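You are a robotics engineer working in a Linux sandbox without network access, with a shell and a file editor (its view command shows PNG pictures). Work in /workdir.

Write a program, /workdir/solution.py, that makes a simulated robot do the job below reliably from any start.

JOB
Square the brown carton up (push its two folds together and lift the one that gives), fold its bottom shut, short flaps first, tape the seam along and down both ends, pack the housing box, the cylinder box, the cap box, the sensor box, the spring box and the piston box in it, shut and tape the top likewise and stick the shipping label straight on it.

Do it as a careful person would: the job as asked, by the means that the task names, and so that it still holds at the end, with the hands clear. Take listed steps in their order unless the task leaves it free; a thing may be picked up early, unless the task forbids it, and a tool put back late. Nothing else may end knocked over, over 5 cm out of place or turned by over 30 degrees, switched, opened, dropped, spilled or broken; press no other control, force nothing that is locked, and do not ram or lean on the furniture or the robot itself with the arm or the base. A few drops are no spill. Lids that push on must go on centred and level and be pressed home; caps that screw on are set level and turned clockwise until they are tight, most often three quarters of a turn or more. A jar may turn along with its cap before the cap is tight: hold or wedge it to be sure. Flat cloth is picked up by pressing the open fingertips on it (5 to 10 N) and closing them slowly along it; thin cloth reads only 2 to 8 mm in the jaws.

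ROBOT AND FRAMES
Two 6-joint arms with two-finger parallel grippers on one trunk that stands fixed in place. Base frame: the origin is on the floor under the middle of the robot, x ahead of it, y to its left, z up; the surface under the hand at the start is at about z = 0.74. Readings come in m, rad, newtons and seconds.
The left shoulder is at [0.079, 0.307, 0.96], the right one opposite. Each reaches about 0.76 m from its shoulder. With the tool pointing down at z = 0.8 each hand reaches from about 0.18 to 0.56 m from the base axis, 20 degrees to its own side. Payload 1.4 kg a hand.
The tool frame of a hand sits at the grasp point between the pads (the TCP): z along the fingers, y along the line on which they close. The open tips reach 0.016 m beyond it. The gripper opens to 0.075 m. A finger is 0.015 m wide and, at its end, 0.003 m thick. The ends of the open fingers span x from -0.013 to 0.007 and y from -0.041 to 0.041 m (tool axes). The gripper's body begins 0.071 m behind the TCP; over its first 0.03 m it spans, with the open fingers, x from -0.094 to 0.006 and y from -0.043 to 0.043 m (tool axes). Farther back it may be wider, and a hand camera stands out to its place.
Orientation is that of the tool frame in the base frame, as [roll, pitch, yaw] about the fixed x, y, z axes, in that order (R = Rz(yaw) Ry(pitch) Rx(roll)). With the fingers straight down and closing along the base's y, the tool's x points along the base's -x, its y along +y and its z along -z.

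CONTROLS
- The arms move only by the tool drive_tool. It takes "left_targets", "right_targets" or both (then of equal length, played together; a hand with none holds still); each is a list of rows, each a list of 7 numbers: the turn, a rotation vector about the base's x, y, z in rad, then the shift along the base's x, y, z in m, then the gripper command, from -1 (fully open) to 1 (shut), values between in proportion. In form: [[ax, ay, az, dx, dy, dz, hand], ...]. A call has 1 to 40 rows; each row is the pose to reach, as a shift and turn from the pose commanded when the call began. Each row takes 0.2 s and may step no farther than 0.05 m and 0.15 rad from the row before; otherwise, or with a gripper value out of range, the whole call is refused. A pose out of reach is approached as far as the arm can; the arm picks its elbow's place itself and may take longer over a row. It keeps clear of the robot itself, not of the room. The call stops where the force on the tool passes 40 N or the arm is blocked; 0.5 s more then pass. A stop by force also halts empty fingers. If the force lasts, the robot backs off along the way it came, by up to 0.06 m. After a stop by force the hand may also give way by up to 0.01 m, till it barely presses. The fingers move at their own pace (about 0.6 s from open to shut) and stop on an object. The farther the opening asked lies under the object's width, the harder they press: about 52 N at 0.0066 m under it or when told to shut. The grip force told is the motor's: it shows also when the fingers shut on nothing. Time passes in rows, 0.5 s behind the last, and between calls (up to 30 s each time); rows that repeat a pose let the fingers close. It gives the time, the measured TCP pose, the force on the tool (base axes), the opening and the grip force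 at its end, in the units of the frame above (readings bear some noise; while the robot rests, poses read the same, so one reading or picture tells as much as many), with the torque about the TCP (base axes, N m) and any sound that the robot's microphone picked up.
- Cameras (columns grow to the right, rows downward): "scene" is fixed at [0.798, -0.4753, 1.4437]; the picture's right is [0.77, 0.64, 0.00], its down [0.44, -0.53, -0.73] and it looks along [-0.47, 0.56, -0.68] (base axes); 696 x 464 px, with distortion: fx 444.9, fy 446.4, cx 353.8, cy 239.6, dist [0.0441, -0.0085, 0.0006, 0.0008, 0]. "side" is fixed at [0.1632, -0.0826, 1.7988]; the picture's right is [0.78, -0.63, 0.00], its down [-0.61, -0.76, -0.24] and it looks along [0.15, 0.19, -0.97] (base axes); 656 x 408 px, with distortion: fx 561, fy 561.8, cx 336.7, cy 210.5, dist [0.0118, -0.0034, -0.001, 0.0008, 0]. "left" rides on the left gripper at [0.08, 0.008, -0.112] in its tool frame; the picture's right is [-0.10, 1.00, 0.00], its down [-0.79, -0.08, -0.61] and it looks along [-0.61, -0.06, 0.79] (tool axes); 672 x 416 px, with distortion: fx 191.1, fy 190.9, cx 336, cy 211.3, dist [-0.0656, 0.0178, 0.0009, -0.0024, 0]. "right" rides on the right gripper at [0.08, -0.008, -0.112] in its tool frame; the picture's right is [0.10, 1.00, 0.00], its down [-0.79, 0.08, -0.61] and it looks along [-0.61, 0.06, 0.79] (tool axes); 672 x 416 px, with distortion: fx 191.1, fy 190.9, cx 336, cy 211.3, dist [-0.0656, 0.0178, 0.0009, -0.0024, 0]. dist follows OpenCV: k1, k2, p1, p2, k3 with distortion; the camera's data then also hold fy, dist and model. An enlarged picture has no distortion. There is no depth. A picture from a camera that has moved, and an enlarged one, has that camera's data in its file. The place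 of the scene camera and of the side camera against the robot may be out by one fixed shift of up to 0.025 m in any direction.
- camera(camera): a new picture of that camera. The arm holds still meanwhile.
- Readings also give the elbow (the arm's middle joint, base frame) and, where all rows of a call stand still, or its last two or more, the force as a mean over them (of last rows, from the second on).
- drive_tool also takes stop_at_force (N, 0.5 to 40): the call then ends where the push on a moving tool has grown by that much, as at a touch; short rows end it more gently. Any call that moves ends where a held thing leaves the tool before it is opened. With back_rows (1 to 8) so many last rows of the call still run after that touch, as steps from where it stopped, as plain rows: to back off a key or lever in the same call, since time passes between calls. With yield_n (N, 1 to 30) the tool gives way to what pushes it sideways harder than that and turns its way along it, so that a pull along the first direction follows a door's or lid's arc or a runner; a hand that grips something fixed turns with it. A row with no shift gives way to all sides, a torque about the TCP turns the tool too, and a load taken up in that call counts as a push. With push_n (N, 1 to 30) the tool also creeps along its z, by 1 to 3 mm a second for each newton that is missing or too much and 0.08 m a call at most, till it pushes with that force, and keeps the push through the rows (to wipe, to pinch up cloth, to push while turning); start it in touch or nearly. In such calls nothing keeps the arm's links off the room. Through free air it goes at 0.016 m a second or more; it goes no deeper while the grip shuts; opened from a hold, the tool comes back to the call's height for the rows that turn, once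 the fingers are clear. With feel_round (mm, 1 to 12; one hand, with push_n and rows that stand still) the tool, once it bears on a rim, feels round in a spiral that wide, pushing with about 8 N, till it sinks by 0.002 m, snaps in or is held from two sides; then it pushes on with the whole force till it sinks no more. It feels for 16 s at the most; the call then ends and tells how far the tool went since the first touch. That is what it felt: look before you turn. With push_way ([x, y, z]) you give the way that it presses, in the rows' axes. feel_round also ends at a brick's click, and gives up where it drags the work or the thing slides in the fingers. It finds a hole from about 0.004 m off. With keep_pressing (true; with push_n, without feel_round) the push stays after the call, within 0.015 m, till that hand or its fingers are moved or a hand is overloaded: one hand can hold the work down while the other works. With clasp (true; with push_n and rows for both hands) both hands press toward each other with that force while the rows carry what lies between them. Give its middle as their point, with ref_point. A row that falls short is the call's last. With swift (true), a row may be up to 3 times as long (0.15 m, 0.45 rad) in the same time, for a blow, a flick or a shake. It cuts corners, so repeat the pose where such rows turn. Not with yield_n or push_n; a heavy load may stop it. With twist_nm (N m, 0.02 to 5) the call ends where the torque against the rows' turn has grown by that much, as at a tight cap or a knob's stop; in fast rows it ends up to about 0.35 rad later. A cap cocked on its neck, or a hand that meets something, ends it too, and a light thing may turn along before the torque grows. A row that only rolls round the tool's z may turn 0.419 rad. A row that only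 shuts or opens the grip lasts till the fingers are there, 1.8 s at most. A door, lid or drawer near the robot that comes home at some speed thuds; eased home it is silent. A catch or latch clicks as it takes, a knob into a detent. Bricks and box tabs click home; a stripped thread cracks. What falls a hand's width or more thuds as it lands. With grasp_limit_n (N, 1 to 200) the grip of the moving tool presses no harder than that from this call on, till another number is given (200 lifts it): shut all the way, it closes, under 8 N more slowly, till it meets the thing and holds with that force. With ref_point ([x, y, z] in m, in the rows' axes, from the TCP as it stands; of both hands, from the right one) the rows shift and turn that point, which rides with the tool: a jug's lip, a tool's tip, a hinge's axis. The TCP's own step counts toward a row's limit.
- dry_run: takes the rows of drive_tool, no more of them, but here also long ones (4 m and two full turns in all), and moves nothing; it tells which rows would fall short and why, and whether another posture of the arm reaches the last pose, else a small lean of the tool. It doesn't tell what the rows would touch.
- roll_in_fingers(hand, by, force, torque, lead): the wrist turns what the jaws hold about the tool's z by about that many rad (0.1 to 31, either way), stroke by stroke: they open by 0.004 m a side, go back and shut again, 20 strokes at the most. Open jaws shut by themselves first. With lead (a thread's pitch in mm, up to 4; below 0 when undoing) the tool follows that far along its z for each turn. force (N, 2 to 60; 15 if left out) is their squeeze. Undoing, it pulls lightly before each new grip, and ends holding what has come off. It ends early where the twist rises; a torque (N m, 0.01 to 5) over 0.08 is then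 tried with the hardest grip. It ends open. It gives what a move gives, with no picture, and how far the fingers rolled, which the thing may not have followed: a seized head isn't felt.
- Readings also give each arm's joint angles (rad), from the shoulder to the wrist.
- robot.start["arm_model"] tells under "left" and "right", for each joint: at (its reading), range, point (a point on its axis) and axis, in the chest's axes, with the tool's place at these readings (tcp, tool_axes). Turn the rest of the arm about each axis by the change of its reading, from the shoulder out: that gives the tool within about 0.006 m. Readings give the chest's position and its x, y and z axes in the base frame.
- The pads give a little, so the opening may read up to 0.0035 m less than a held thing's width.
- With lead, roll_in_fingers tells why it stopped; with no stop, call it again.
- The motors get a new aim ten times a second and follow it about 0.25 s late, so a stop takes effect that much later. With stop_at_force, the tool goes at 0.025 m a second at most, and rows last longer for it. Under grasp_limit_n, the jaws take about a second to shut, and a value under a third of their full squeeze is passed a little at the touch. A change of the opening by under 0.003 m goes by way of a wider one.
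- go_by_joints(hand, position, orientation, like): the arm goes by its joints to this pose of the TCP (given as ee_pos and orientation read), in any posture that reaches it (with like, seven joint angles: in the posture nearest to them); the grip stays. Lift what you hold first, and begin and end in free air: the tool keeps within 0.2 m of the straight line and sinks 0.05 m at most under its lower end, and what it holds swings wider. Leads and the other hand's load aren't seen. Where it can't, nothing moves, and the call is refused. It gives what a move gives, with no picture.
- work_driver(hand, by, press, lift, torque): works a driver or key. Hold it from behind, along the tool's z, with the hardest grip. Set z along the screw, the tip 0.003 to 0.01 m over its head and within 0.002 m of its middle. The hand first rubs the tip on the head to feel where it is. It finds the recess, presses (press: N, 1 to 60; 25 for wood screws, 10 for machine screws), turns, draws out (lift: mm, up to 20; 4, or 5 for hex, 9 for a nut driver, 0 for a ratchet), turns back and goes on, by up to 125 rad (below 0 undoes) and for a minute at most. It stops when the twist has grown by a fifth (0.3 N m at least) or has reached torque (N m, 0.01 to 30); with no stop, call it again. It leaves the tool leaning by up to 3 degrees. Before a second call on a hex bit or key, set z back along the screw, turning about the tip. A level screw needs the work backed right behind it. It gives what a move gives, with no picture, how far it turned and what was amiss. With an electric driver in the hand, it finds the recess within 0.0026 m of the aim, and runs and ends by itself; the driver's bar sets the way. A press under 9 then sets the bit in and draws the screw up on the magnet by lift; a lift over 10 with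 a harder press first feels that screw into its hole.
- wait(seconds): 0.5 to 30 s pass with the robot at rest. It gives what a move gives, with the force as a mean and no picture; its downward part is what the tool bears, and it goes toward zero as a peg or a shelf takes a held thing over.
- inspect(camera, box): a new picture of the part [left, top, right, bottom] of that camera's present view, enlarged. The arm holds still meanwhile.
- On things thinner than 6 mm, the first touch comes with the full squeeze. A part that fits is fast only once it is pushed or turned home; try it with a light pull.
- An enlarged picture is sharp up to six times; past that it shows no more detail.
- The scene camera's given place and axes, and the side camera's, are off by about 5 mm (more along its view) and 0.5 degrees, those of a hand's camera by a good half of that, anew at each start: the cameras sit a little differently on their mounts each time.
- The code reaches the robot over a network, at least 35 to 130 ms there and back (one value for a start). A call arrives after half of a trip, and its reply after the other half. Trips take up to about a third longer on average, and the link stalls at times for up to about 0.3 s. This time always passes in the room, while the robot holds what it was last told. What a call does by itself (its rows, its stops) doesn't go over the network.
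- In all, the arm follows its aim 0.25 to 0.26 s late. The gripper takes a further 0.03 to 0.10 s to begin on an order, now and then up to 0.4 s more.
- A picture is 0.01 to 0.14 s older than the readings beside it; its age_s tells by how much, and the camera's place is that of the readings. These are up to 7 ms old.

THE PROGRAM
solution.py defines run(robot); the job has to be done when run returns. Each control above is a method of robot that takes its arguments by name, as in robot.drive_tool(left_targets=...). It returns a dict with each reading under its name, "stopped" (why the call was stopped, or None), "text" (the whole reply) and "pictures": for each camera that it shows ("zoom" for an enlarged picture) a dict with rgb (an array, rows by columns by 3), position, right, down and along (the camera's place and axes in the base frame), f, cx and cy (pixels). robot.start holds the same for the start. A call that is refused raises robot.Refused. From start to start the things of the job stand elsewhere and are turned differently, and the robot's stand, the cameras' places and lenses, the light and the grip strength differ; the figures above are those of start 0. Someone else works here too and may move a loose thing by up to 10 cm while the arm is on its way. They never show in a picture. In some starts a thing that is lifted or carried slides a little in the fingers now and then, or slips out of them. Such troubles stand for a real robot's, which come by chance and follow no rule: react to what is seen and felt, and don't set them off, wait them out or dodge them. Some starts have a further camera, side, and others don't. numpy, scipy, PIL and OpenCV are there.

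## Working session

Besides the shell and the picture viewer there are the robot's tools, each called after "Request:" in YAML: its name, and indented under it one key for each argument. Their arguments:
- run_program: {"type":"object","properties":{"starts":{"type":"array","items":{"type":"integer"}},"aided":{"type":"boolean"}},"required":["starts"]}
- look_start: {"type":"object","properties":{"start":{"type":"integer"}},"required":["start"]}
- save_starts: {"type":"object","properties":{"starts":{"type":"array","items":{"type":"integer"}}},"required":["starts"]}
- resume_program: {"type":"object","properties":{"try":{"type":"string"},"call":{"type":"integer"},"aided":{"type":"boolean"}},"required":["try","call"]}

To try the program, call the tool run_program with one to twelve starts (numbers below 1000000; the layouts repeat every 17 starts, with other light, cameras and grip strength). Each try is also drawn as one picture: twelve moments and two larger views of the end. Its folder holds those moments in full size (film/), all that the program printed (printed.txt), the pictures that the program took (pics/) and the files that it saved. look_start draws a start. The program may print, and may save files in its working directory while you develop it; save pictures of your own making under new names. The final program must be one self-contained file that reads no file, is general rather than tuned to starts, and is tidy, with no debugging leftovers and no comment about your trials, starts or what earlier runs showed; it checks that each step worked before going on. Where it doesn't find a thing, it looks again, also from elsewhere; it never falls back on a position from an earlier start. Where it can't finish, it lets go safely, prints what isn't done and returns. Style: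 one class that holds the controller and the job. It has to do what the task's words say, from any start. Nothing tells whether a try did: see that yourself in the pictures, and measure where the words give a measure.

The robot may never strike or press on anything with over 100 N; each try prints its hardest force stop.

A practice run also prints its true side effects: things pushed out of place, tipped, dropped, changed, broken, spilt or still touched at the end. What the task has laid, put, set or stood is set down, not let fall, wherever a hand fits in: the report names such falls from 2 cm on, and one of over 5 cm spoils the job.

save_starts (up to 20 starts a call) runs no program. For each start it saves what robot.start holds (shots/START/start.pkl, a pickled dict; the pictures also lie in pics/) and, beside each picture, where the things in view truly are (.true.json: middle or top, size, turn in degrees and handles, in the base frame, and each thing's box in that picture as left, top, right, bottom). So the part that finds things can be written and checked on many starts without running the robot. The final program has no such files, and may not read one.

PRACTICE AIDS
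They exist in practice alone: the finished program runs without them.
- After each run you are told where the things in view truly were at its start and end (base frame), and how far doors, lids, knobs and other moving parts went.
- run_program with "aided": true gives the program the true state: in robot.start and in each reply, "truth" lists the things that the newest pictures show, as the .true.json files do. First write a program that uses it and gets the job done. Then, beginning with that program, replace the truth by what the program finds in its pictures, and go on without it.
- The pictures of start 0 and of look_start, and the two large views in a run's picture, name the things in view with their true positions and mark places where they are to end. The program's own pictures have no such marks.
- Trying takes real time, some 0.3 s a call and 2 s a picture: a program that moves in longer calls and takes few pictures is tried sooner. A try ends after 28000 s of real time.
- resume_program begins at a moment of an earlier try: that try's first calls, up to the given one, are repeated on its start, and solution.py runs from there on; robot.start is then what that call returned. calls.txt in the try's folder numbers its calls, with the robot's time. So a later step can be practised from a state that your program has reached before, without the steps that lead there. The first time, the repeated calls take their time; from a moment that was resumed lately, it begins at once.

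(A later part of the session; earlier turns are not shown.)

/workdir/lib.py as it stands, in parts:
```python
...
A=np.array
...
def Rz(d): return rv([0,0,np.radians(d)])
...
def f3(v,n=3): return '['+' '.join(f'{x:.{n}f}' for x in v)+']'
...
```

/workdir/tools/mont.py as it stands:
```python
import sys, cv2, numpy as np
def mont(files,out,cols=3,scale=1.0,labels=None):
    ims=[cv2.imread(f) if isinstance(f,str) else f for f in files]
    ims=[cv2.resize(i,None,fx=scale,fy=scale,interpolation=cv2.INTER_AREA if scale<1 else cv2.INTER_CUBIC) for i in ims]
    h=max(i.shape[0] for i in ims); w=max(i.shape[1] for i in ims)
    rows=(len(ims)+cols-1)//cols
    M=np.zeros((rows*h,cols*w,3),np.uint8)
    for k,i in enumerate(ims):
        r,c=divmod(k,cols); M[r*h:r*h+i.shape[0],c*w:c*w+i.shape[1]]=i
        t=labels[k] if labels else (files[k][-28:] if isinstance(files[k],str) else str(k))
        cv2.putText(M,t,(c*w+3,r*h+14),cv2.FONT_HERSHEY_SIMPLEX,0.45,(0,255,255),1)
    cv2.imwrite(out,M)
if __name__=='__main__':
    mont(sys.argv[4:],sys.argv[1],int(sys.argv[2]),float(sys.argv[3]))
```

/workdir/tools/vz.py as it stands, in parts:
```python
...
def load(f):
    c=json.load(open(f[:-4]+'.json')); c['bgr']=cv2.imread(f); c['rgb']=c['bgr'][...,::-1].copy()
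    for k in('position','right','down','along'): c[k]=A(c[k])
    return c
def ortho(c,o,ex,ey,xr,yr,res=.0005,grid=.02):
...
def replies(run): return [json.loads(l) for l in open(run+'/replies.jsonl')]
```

View /workdir/v/a.png

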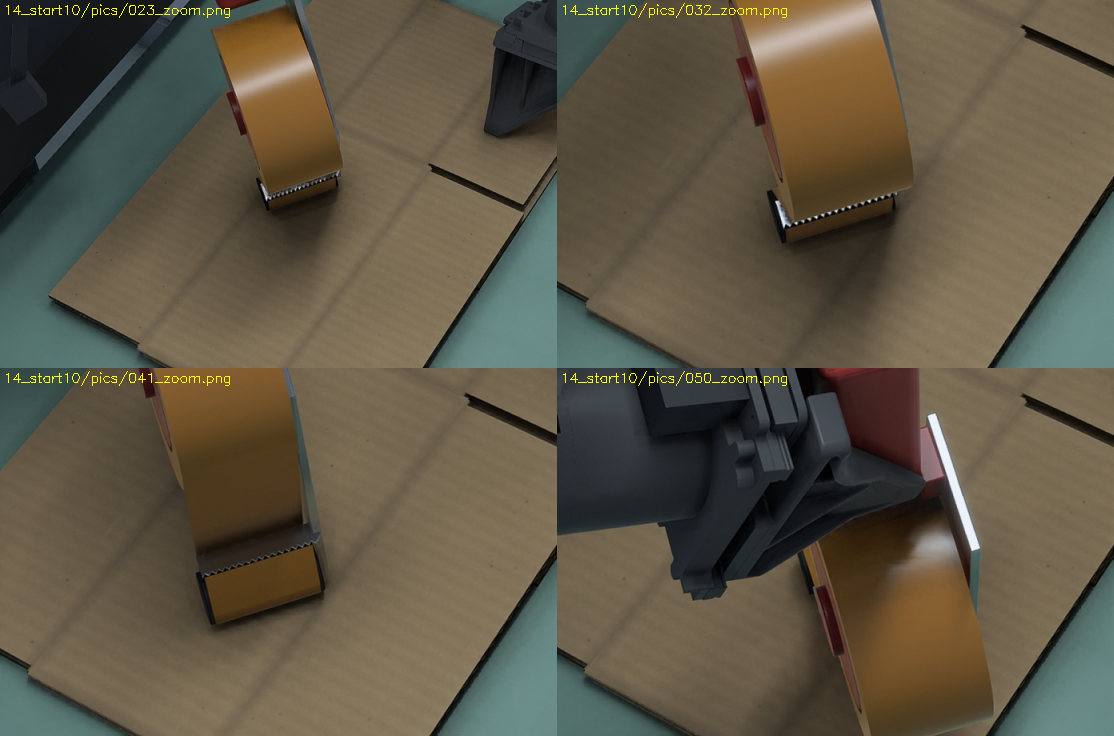

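```bash
cd /workdir; ls; ls runs
```

```text
__pycache__
lib.py
pics
runs
shots
solution.py
start0
tools
v
002_start0
003_start16
004_start16
005_start10
006_start10
007_start10
008_start10
009_start10
010_start10
011_start10
012_start10
013_start10
014_start10
```

```bash
cd /workdir; cat lib.py; echo ------; cat solution.py; echo -----; cat tools/last.sh; cat tools/vz.py
```

```text
import re, numpy as np, time, json, cv2, pickle
from scipy.spatial.transform import Rotation as Rot
A=np.array
def unit(v): v=A(v,float); return v/np.linalg.norm(v)
def rv(v): return Rot.from_rotvec(A(v,float)).as_matrix()
def vr(R): return Rot.from_matrix(R).as_rotvec()
def Rz(d): return rv([0,0,np.radians(d)])
def Ry(d): return rv([0,np.radians(d),0])
def Rx(d): return rv([np.radians(d),0,0])
def about(a,d): return rv(unit(a)*np.radians(d))
DOWN=np.diag([-1.,1,-1])
X,Y,Z=np.eye(3)
def frame(z,x=None,y=None):
    z=unit(z)
    if x is not None:
        x=unit(A(x,float)-z*np.dot(x,z)); y=np.cross(z,x)
    else:
        y=unit(A(y,float)-z*np.dot(y,z)); x=np.cross(y,z)
    return np.c_[x,y,z]
def rod(a,t):
    K=A([[0,-a[2],a[1]],[a[2],0,-a[0]],[-a[1],a[0],0]])
    return np.eye(3)+np.sin(t)*K+(1-np.cos(t))*K@K
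class Kin:
    def __init__(s,m):
        i=[0,1,3,4,5,6]
        s.at=A(m['at'])[i]; s.rng=A(m['range'])[i]; s.pt=A(m['point'])[i]+[0,0,.96]; s.ax=A([unit(m['axis'][k]) for k in i])
        s.tcp=A(m['tcp'])+[0,0,.96]; u,_,v=np.linalg.svd(A(m['tool_axes']).T); s.R=u@v
    def fk(s,q,full=False):
        R=np.eye(3); t=np.zeros(3); P=[];W=[]
        for k in range(6):
            P.append(R@s.pt[k]+t); W.append(R@s.ax[k])
            r=rod(s.ax[k],q[k]-s.at[k]); t=t+R@(s.pt[k]-r@s.pt[k]); R=R@r
        if full: return R@s.tcp+t,R@s.R,A(P),A(W)
        return R@s.tcp+t,R@s.R
    def ik(s,p,R,q=None,n=60,margin=0.02):
        q=s.at.copy() if q is None else A(q,float)
        for _ in range(n):
            p0,R0,P,W=s.fk(q,True)
            e=np.r_[p-p0,.25*vr(R@R0.T)]
            if np.linalg.norm(e)<2e-4: break
            J=np.r_[np.cross(W,p0-P).T,.25*W.T]
            d=J.T@np.linalg.solve(J@J.T+2e-4*np.eye(6),e)
            q=np.clip(q+d*min(1,.4/np.abs(d).max()),s.rng[:,0]+margin,s.rng[:,1]-margin)
        return q,np.linalg.norm(e)
def f3(v,n=3): return '['+' '.join(f'{x:.{n}f}' for x in v)+']'
KJ=A([80,80,80,10,10,10.])
class Dev:
    def __init__(s,robot,res=None):
        s.mem={}; s.seen={}; s.r=robot; s.last=robot.start; s.fh=open('log.txt','w'); s.n=0
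        am=robot.start.get('arm_model') or pickle.load(open('/workdir/shots/0/start.pkl','rb'))['arm_model']
        s.kin={h:Kin(am[h]) for h in('left','right')}
        s.truth={}; s.fresh=set()
        s.take(robot.start); s.n=0
        if 'left_ee_pos' not in robot.start: s.take(robot.wait(seconds=.5))
        s.cmd={h:s.pose(h) for h in s.kin}
        s.grip={h:(1. if s.last[h+'_grip_force']>8 else float(np.clip(1-2*s.last[h+'_opening']/.075,-1,1))) for h in s.kin}
        if res:
            import glob
            S=pickle.load(open(glob.glob(f'/workdir/runs/{res[0]:03d}_*/state.pkl')[0],'rb')); s.hist={k:v for k,v in S.items() if k<=res[1]}
            s.cmd,s.grip,tr,s.mem=pickle.loads(S[max(s.hist)]); s.truth={**tr,**s.truth}; s.n+=res[1]
        else: s.hist={}
        s.changes()
        for k,c in robot.start.get('pictures',{}).items():
            if k in('scene','side'): s.mem[k]={**{a:b for a,b in c.items() if a!='rgb'},'shape':c['rgb'].shape[:2]}
    def save(s):
        s.hist[s.n]=pickle.dumps((s.cmd,s.grip,s.truth,s.mem)); pickle.dump(s.hist,open('state.pkl','wb'))
    def log(s,*a): print(*a,file=s.fh,flush=True)
    def take(s,r):
        s.n+=1
        if 'left_ee_pos' in r: s.last=r
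        s.fresh=set()
        for t in r.get('truth') or []: s.truth[t['name']]=t; s.fresh.add(t['name'])
        with open('replies.jsonl','a') as f: f.write(json.dumps({'n':s.n,**{k:v for k,v in r.items() if k not in('pictures',)}},default=str)+'\n')
        return r
    def pose(s,h): return A(s.last[h+'_ee_pos']),Rot.from_euler('xyz',s.last[h+'_orientation']).as_matrix()
    def q(s,h): return A(s.last[h+'_joint angles'])[[0,1,3,4,5,6]]
    def force(s,h): return A(s.last[h+'_force'])
    def state(s,hs,tag=''):
        s.save()
        o=f'#{s.n} {tag}'
        for h in hs:
            p,R=s.pose(h); c,C=s.cmd[h]
            o+=f' {h[0].upper()}{f3(p*1e3,0)} e{f3((p-c)*1e3,0)} F{f3(s.force(h),0)}'
            if s.last[h+'_grip_force']>3 and s.last[h+'_opening']>.0002: o+=f" op{s.last[h+'_opening']*1e3:.1f}"
        s.log(o.replace('-0 ','0 ').replace('-0]','0]'),s.changes())
    def changes(s):
        o=[]
        for k in sorted(s.fresh):
            t=s.truth[k]
            if 'now' in t: a,b=''.join(w[0] if w!='back' else 'k' for w in k.split()[2:]),f"={t['now']:.3g}".replace('-0','0') if abs(t['now'])>.5 else '=0'
            elif 'centre' in t and 'hose' not in k: a,b=k.split()[-1] if 'box' not in k else k.split()[0],f"{f3(A(t['centre'])*1e3,0)}y{t['yaw']:.0f}t{t['tilt']}"
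            else: continue
            if s.seen.setdefault(a,b if 'now' not in t else '=0')!=b: o.append(a+b); s.seen[a]=b
        return ' '.join(o)
    def carton(s): s.log(f'#{s.n}',s.changes())
    def cam(s,c): return s.take(s.r.camera(camera=c))['pictures'][c]
    def zoom(s,c,box): return s.take(s.r.inspect(camera=c,box=[int(b) for b in box]))['pictures']['zoom']
    def rows(s,paths,tag='',**kw):
        """paths: hand -> list of (p,R,grip), one per row"""
        n=len(next(iter(paths.values())))
        for i in range(0,n,40):
            a={}
            for h,P in paths.items():
                p0,R0=s.cmd[h]
                a[h+'_targets']=[[*map(float,vr(R@R0.T)),*map(float,p-p0),float(g)] for p,R,g in P[i:i+40]]
            r=s.take(s.r.drive_tool(**a,**kw))
            for h,P in paths.items():
                m=re.search(r'out of reach.*?rows? (\d+)',r['text'])
                p,R,g=P[i:i+40][int(m[1])-1 if m else -1]; s.grip[h]=g
                s.cmd[h]=s.pose(h) if r['stopped'] else (A(p),R)
            s.state(paths,tag)
            ex=[l for l in r['text'].split('\n') if not l.startswith(('stops so far','left_','right_','chest','time_s','left joints allow','right joints allow'))]
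            if ex: s.log('   !!',ex)
            if r['stopped'] or m: return r
        return r
    def go(s,left=None,right=None,v=.04,w=.13,hold=0,tag='',**kw):
        """each hand: (p,R,grip) or list of such; None fields keep"""
        W={h:(x if isinstance(x,list) else [x]) for h,x in(('left',left),('right',right)) if x is not None}
        cur={h:(*s.cmd[h],s.grip[h]) for h in W}; paths={h:[] for h in W}
        for k in range(max(map(len,W.values()))):
            nxt={}
            for h in W:
                t=tuple(W[h][min(k,len(W[h])-1)])+(None,None)
                nxt[h]=tuple(c if x is None else (A(x,float) if i<2 else x) for i,(c,x) in enumerate(zip(cur[h],t)))
            n=max(1,*[int(np.ceil(max(np.linalg.norm(nxt[h][0]-cur[h][0])/v,np.linalg.norm(vr(nxt[h][1]@cur[h][1].T))/w)-1e-6)) for h in W])
            for h in W:
                d=vr(nxt[h][1]@cur[h][1].T)
                for j in range(1,n+1): paths[h].append((cur[h][0]+(nxt[h][0]-cur[h][0])*j/n,rv(d*j/n)@cur[h][1],nxt[h][2]))
            cur=nxt
        for h in W: paths[h]+=[paths[h][-1]]*hold
        return s.rows(paths,tag,**kw)
    def joints(s,h,p,R,like=None):
        k={} if like is None else {'like':[float(x) for x in np.insert(like,2,0)]}
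        r=s.take(s.r.go_by_joints(hand=h,position=list(map(float,p)),orientation=list(map(float,Rot.from_matrix(R).as_euler('xyz'))),**k))
        s.cmd[h]=(A(p,float),R); s.state([h],'joints'); 
        if r['stopped']: s.log('  !!',r['stopped']); s.cmd[h]=s.pose(h)
    def loaded(s,h,p,R,F,at=None,T=(0,0,0)):
        k=s.kin[h]; q,e=k.ik(p,R,s.q(h)); p0,R0,P,W=k.fk(q,True)
        tau=np.cross(W,(p if at is None else at)-P)@A(F)+W@A(T)
        return k.fk(q+tau/KJ)
    def wait(s,t): return s.take(s.r.wait(seconds=t))
def g_of(op): return float(np.clip(1-2*op/.075,-1,1))
def project(c,P):
    P=np.atleast_2d(A(P,float))-A(c['position']); x=P@A(c['right']);y=P@A(c['down']);z=P@A(c['along']); x=x/z;y=y/z
    if 'dist' in c:
        k1,k2,p1,p2,k3=c['dist']; r=x*x+y*y; m=1+k1*r+k2*r*r+k3*r**3
        x,y=x*m+2*p1*x*y+p2*(r+2*x*x),y*m+p1*(r+2*y*y)+2*p2*x*y
    return np.c_[c['f']*x+c['cx'],c.get('fy',c['f'])*y+c['cy']]
def rays(c,uv):
    uv=np.atleast_2d(A(uv,float)); K=A([[c['f'],0,c['cx']],[0,c.get('fy',c['f']),c['cy']],[0,0,1.]])
    n=cv2.undistortPointsIter(uv[:,None],K,A(c.get('dist',np.zeros(5)),float),None,None,(3,40,1e-9))[:,0]
    return n[:,:1]*A(c['right'])+n[:,1:]*A(c['down'])+A(c['along'])
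def onplane(c,uv,z):
    d=rays(c,uv); o=A(c['position']); return o+d*((z-o[2])/d[:,2:])
RNG=A([[-2.583,3.019],[-1.536,2.059],[.035,3.054],[-1.536,1.536],[.035,3.107],[-2.059,2.059]])
def aik(h,p,R):
    """closed form; returns q, margin(rad)"""
    sg=1 if h=='right' else -1
    w=p-R@A([.0441,0,.1663]); dx,dy=w[0]-.06,w[1]+.3*sg
    az=np.arctan2(dy,dx); e=A([np.cos(az),np.sin(az),0]); n=A([-e[1],e[0],0])
    z=R[:,2]; lat=np.arcsin(np.clip(z@n,-1,1)); pit=np.arctan2(-z[2],z@e)
    if pit<-1.5: pit+=2*np.pi
    r=np.hypot(dx,dy)-.02-.074*np.cos(pit); hh=w[2]-.96+.074*np.sin(pit)
    a,b=.264,np.hypot(.245,.06); D=np.hypot(r,hh)
    c=(D*D-a*a-b*b)/(2*a*b); el=np.arccos(np.clip(c,-1,1))
    q2=np.arctan2(r,hh)-np.arctan2(b*np.sin(el),a+b*np.cos(el)); q3=el+np.arctan2(.06,.245)
    q4=pit-(q2+q3-np.pi/2)
    x0=-np.sin(pit)*e-np.cos(pit)*Z
    q6=np.arctan2(np.cross(x0,R[:,0])@z,x0@R[:,0])
    q=A([sg*az,q2,q3,q4,np.pi/2-sg*lat,sg*q6])
    return q,min(np.min(q-RNG[:,0]),np.min(RNG[:,1]-q),(a+b-D)*8)

ROL=A([.139,-.051,0])
def gunR(t,tilt):
    a=np.radians(tilt); gx=-t*np.cos(a)-Z*np.sin(a); gy=-t*np.sin(a)+Z*np.cos(a); return np.c_[gx,gy,np.cross(gx,gy)]
def zo(d,cam,P,half):
    c=d.mem[cam]; u,v=project(c,P)[0]; H,W=c['shape']
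    s=half*c['f']/np.dot(A(P)-c['position'],c['along'])
    return d.zoom(cam,[max(0,u-s*1.5),max(0,v-s),min(W,u+s*1.5),min(H,v+s)])
------
import sys; sys.path.insert(0,'/workdir')
from lib import *
def run(robot):
    d=Dev(robot,(13,18)); c,pg,Rg=(d.mem[k] for k in('c','pg','Rg'))
    t=Rz(140)[:,0]
    def P(s,z,tilt,F=0):
        G=gunR(t,tilt); r=c+s*t+(z+.0155)*Z; p=r+G@(pg-ROL); cm=r+G@(A([.01,0,0])-ROL)
        return d.loaded('right',p,G@Rg,(4-F)*Z,r,np.cross(cm-r,4*Z))
    for tilt in (70,40,105):
        d.go(right=[(d.pose('right')[0]+.03*Z,),P(-.08,.02,tilt)],v=.02)
        d.go(right=P(-.08,0,tilt,5),v=.01,hold=2)
        d.go(right=P(-.08,0,tilt,12),v=.01,hold=5)
        for s in(-.07,-.05,-.02): d.go(right=P(s,0,tilt,12),v=.004,hold=2,tag=f's{s}')
        zo(d,'scene',c+.02*Z-.05*t,.08)
-----
#!/bin/bash
# last.sh cols scale : log + montage of last run
cd /workdir; R=$(ls -d runs/* | tail -1); echo $R; cut -c1-${3:-170} $R/log.txt; tail -8 $R/printed.txt | cut -c1-300
python3 tools/mont.py v/a.png ${1:-3} ${2:-0.8} $(ls $R/pics/*.png | grep -v /000_)
import sys; sys.path.insert(0,'/workdir'); sys.path.insert(0,'/workdir/tools')
from lib import *
from mont import mont
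def load(f):
    c=json.load(open(f[:-4]+'.json')); c['bgr']=cv2.imread(f); c['rgb']=c['bgr'][...,::-1].copy()
    for k in('position','right','down','along'): c[k]=A(c[k])
    return c
def ortho(c,o,ex,ey,xr,yr,res=.0005,grid=.02):
    xs=np.arange(xr[0],xr[1],res); ys=np.arange(yr[1],yr[0],-res)
    G=A(o)+xs[None,:,None]*A(ex)+ys[:,None,None]*A(ey)
    uv=project(c,G.reshape(-1,3)).reshape(len(ys),len(xs),2).astype(np.float32)
    im=cv2.remap(c['bgr'],uv[...,0],uv[...,1],cv2.INTER_CUBIC)
    if grid:
        ov=im.copy()
        for x in np.arange(np.ceil(xr[0]/grid)*grid,xr[1],grid):
            u=int((x-xr[0])/res); cv2.line(ov,(u,0),(u,im.shape[0]),(255,255,255),1); cv2.putText(im,f'{x*100:.0f}',(u+1,im.shape[0]-3),0,.4,(0,255,255),1)
        for y in np.arange(np.ceil(yr[0]/grid)*grid,yr[1],grid):
            v=int((yr[1]-y)/res); cv2.line(ov,(0,v),(im.shape[1],v),(255,255,255),1); cv2.putText(im,f'{y*100:.0f}',(1,v-2),0,.4,(0,255,255),1)
        im=cv2.addWeighted(im,.75,ov,.25,0)
    return im
def replies(run): return [json.loads(l) for l in open(run+'/replies.jsonl')]
```

```bash
cd /workdir; ls runs/013_start10 runs/013_start10/pics runs/014_start10/pics; cat runs/013_start10/log.txt | cut -c1-200; ls v
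```

```text
runs/013_start10:
calls.txt
film
film.png
log.txt
pics
printed.txt
replies.jsonl
solution.py
state.pkl

runs/013_start10/pics:
000_left.json
000_left.png
000_right.json
000_right.png
000_scene.json
000_scene.png
000_side.json
000_side.png
002_right.json
002_right.png
009_zoom.json
009_zoom.png
010_right.json
010_right.png
016_zoom.json
016_zoom.png
022_zoom.json
022_zoom.png

runs/014_start10/pics:
023_zoom.json
023_zoom.png
032_zoom.json
032_zoom.png
041_zoom.json
041_zoom.png
050_zoom.json
050_zoom.png
#1  R[300 -351 949] e[0 -1 -1] F[0 1 0] 
{'name': 'red tape gun', 'centre': [0.306, -0.344, 0.769], 'size': [0.307, 0.125, 0.058], 'yaw': -74.0, 'tilt': 0, 'foot_top_z': [0.74, 0.798], 'handles': [[0.264, -0.259, 0.769]]}
#3  R[277 -304 766] e[0 2 2] F[2 -2 3] 
#4  R[277 -305 766] e[0 1 1] F[1 0 1] op22.1 gun[304 -345 770]y-76t2
#5  R[272 -300 903] e[-5 6 -11] F[0 0 -5] op21.5 gun[298 -340 904]y-76t4
[0.21, 0.08, 0.01]
#6  L[411 177 763] e[2 1 8] F[-2 1 4] R[368 -18 998] e[-12 -7 -31] F[0 0 -4] op21.5 gun[381 -39 962]y-53t86
#7 
#9 z0.03 R[367 -19 951] e[-13 -8 -28] F[0 0 -2] op21.5 gun[381 -39 916]y-52t87
#10 z0.015 R[372 -15 950] e[-7 -4 -14] F[0 0 0] op21.5 gun[387 -33 915]y-42t89
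#11 z0 R[377 -11 949] e[-2 0 1] F[-2 0 0] op21.5 gun[393 -28 915]y-32t93
#12 z-0.01 R[381 -8 949] e[1 4 10] F[0 0 3] op21.5 gun[398 -24 915]y-27t95
#14 s-0.06 R[369 2 949] e[5 0 10] F[2 1 2] op21.5 carton[343 166 742]y-91t0 gun[388 -17 915]y-29t95
#15 s-0.04 R[352 15 949] e[4 1 10] F[1 0 2] op21.5 gun[371 -4 915]y-28t95
#16 s-0.0 R[322 41 950] e[4 1 11] F[0 -2 1] op21.5 gun[341 23 915]y-27t95
#17 s0.04 R[293 67 950] e[6 1 11] F[0 -3 1] op21.5 gun[311 49 915]y-26t95
a.png
b.png
```

View /workdir/start0/pics/000_scene.png

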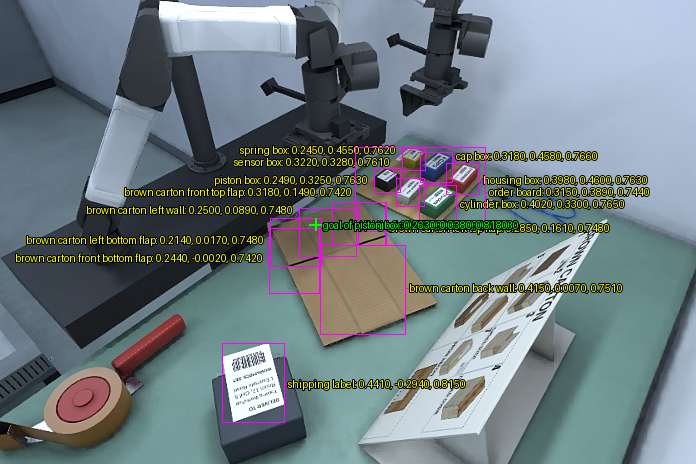

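```bash
cd /workdir; python3 tools/mont.py v/a.png 2 1.0 runs/013_start10/pics/002_right.png runs/013_start10/pics/009_zoom.png runs/014_start10/pics/032_zoom.png runs/014_start10/pics/041_zoom.png; python3 -c "
import json
for l in open('runs/014_start10/replies.jsonl'):
    r=json.loads(l)
print(r['text'])
for t in r['truth']: print(t)
"
```

```text
7.58 times; it has an f, cx and cy of its own
{'name': 'brown carton', 'centre': [0.344, 0.166, 0.745], 'size': [0.22, 0.091, 0.004], 'yaw': -92.0, 'tilt': 2, 'foot_top_z': [0.74, 0.75]}
{'name': 'housing box', 'centre': [0.381, 0.54, 0.763], 'size': [0.088, 0.046, 0.03], 'yaw': -89.0, 'tilt': 0, 'foot_top_z': [0.748, 0.778]}
{'name': 'brown carton inside', 'top': [0.305, 0.165, 0.821], 'size': [0.208, 0.138], 'yaw': -92.0}
{'name': 'cylinder box', 'centre': [0.379, 0.41, 0.765], 'size': [0.088, 0.046, 0.034], 'yaw': -94.0, 'tilt': 0, 'foot_top_z': [0.748, 0.782]}
{'name': 'cap box', 'centre': [0.301, 0.542, 0.766], 'size': [0.088, 0.046, 0.036], 'yaw': -92.0, 'tilt': 0, 'foot_top_z': [0.748, 0.784]}
{'name': 'sensor box', 'centre': [0.299, 0.412, 0.761], 'size': [0.08, 0.036, 0.026], 'yaw': -88.0, 'tilt': 0, 'foot_top_z': [0.748, 0.774]}
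{'name': 'spring box', 'centre': [0.228, 0.543, 0.762], 'size': [0.056, 0.042, 0.028], 'yaw': -87.0, 'tilt': 0, 'foot_top_z': [0.748, 0.776]}
{'name': 'piston box', 'centre': [0.226, 0.413, 0.763], 'size': [0.052, 0.046, 0.03], 'yaw': -93.0, 'tilt': 0, 'foot_top_z': [0.748, 0.778]}
{'name': 'shipping label', 'centre': [0.48, -0.303, 0.815], 'size': [0.076, 0.114, 0.0], 'yaw': -110.0, 'tilt': 0, 'foot_top_z': [0.814, 0.816]}
{'name': 'brown carton left top flap', 'centre': [0.426, 0.197, 0.752], 'handles': [[0.455, 0.196, 0.752]], 'moves': 'turns', 'axis': [0.04, 1.0, -0.01], 'pivot': [0.388, 0.199, 0.752], 'now': 0.4, 'shut_open': [90.0, 0.0]}
{'name': 'brown carton front top flap', 'centre': [0.428, 0.162, 0.745], 'handles': [[0.458, 0.161, 0.745]], 'moves': 'turns', 'axis': [-0.04, -1.0, -0.03], 'pivot': [0.39, 0.164, 0.745], 'now': 0.0, 'shut_open': [90.0, 0.0]}
{'name': 'red tape gun', 'centre': [0.426, -0.054, 0.887], 'size': [0.307, 0.125, 0.058], 'yaw': 128.0, 'tilt': 92, 'foot_top_z': [0.722, 1.052], 'handles': [[0.429, -0.061, 0.982]]}
{'name': 'brown carton left wall', 'centre': [0.346, 0.201, 0.752], 'moves': 'turns', 'axis': [-1.0, 0.04, 0.0], 'pivot': [0.343, 0.126, 0.751], 'now': 2.0, 'shut_open': [90.0, 0.0]}
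{'name': 'brown carton left bottom flap', 'centre': [0.266, 0.204, 0.752], 'handles': [[0.235, 0.181, 0.752]], 'moves': 'turns', 'axis': [-0.04, -1.0, 0.01], 'pivot': [0.304, 0.202, 0.752], 'now': 0.0, 'shut_open': [90.0, 0.0]}
{'name': 'brown carton front bottom flap', 'centre': [0.261, 0.169, 0.745], 'handles': [[0.232, 0.206, 0.746]], 'moves': 'turns', 'axis': [0.04, 1.0, 0.03], 'pivot': [0.299, 0.168, 0.745], 'now': 0.1, 'shut_open': [90.0, 0.0]}
{'name': 'brown carton back top flap', 'centre': [0.422, 0.012, 0.749], 'handles': [[0.452, 0.011, 0.749]], 'moves': 'turns', 'axis': [0.04, 1.0, 0.03], 'pivot': [0.384, 0.014, 0.75], 'now': 0.3, 'shut_open': [90.0, 0.0]}
```

View /workdir/v/a.png

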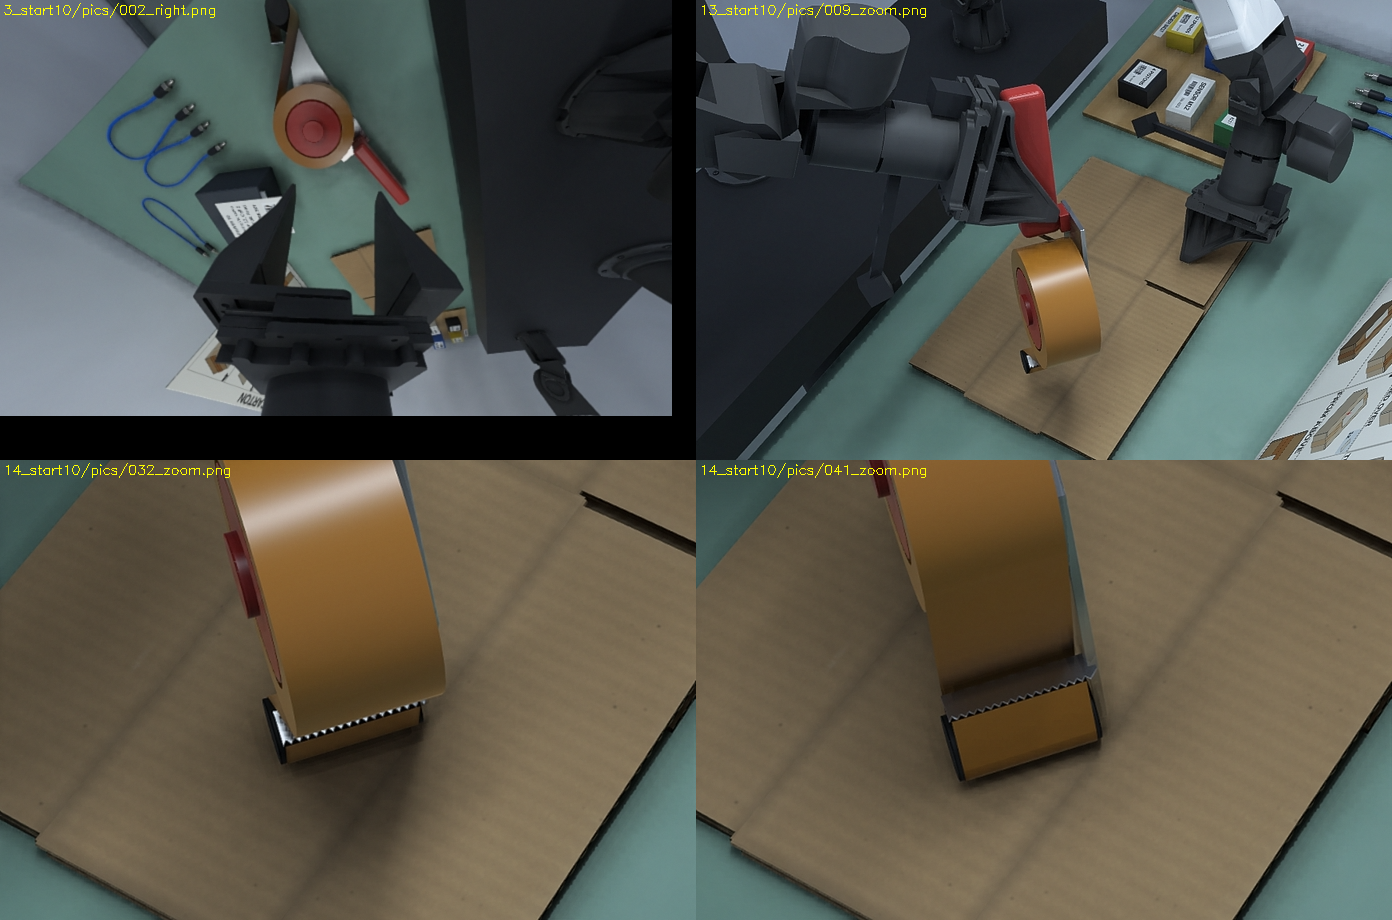

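```bash
cd /workdir; cat > tools/lay.py <<'E'
from vz import *
import glob
ims=[]
for s in range(17):
    out=None
    for cam in('side','scene'):
        c=load(f'shots/{s}/pics/000_{cam}.png')
        im=ortho(c,[0,0,.745],[0,-1,0],[1,0,0],(-.7,.75),(.1,.85),.003,0)
        out=im if out is None else np.where((out.sum(2)>0)[...,None],out,im)
    P=lambda x,y:(int((-y+.7)/.003),int((.85-x)/.003))
    T={}
    for f in glob.glob(f'shots/{s}/pics/*.true.json'):
        j=json.load(open(f))
        for t in (j if isinstance(j,list) else j.get('things',j)): T[t['name']]=t
    for k,t in T.items():
        if 'size' in t and 'centre' in t and 'hose' not in k:
            c=A(t['centre']);R=Rz(t['yaw']);a,b=t['size'][:2]
            if k=='brown carton': c=c+R[:,0]*.075;a,b=.37,.241; print(s,f3(c,2),t['yaw'],end=' | ')
            cv2.polylines(out,[A([P(*(c+R@[i*a/2,j*b/2,0])[:2]) for i,j in((1,1),(1,-1),(-1,-1),(-1,1))])],True,(0,255,255),1)
    for y in(-.3,0,.3): cv2.line(out,P(.1,y),P(.14,y),(0,0,255),2)
    cv2.putText(out,str(s),(3,20),0,.7,(0,255,255),2); ims.append(out)
ims.append(ims[0]*0)
cv2.imwrite('v/a.png',np.vstack([np.hstack(ims[i:i+3]) for i in range(0,18,3)]))
E
python3 tools/lay.py
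```

```text
0 [0.35 0.04 0.74] -26.0 | 1 [0.50 -0.06 0.74] -82.0 | 2 [0.26 -0.19 0.74] -128.0 | 3 [0.42 -0.01 0.74] -110.0 | 7 [0.45 -0.20 0.74] -92.0 | 8 [0.45 -0.12 0.74] -93.0 | 9 [0.44 -0.09 0.74] -81.0 | 10 [0.34 0.09 0.74] -91.0 | 11 [0.46 -0.13 0.74] -90.0 | 12 [0.41 0.11 0.74] -81.0 | 13 [0.43 -0.03 0.74] -99.0 | 14 [0.51 -0.04 0.74] -62.0 | 15 [0.49 -0.15 0.74] -47.0 | 16 [0.36 0.03 0.74] -93.0 | 
```

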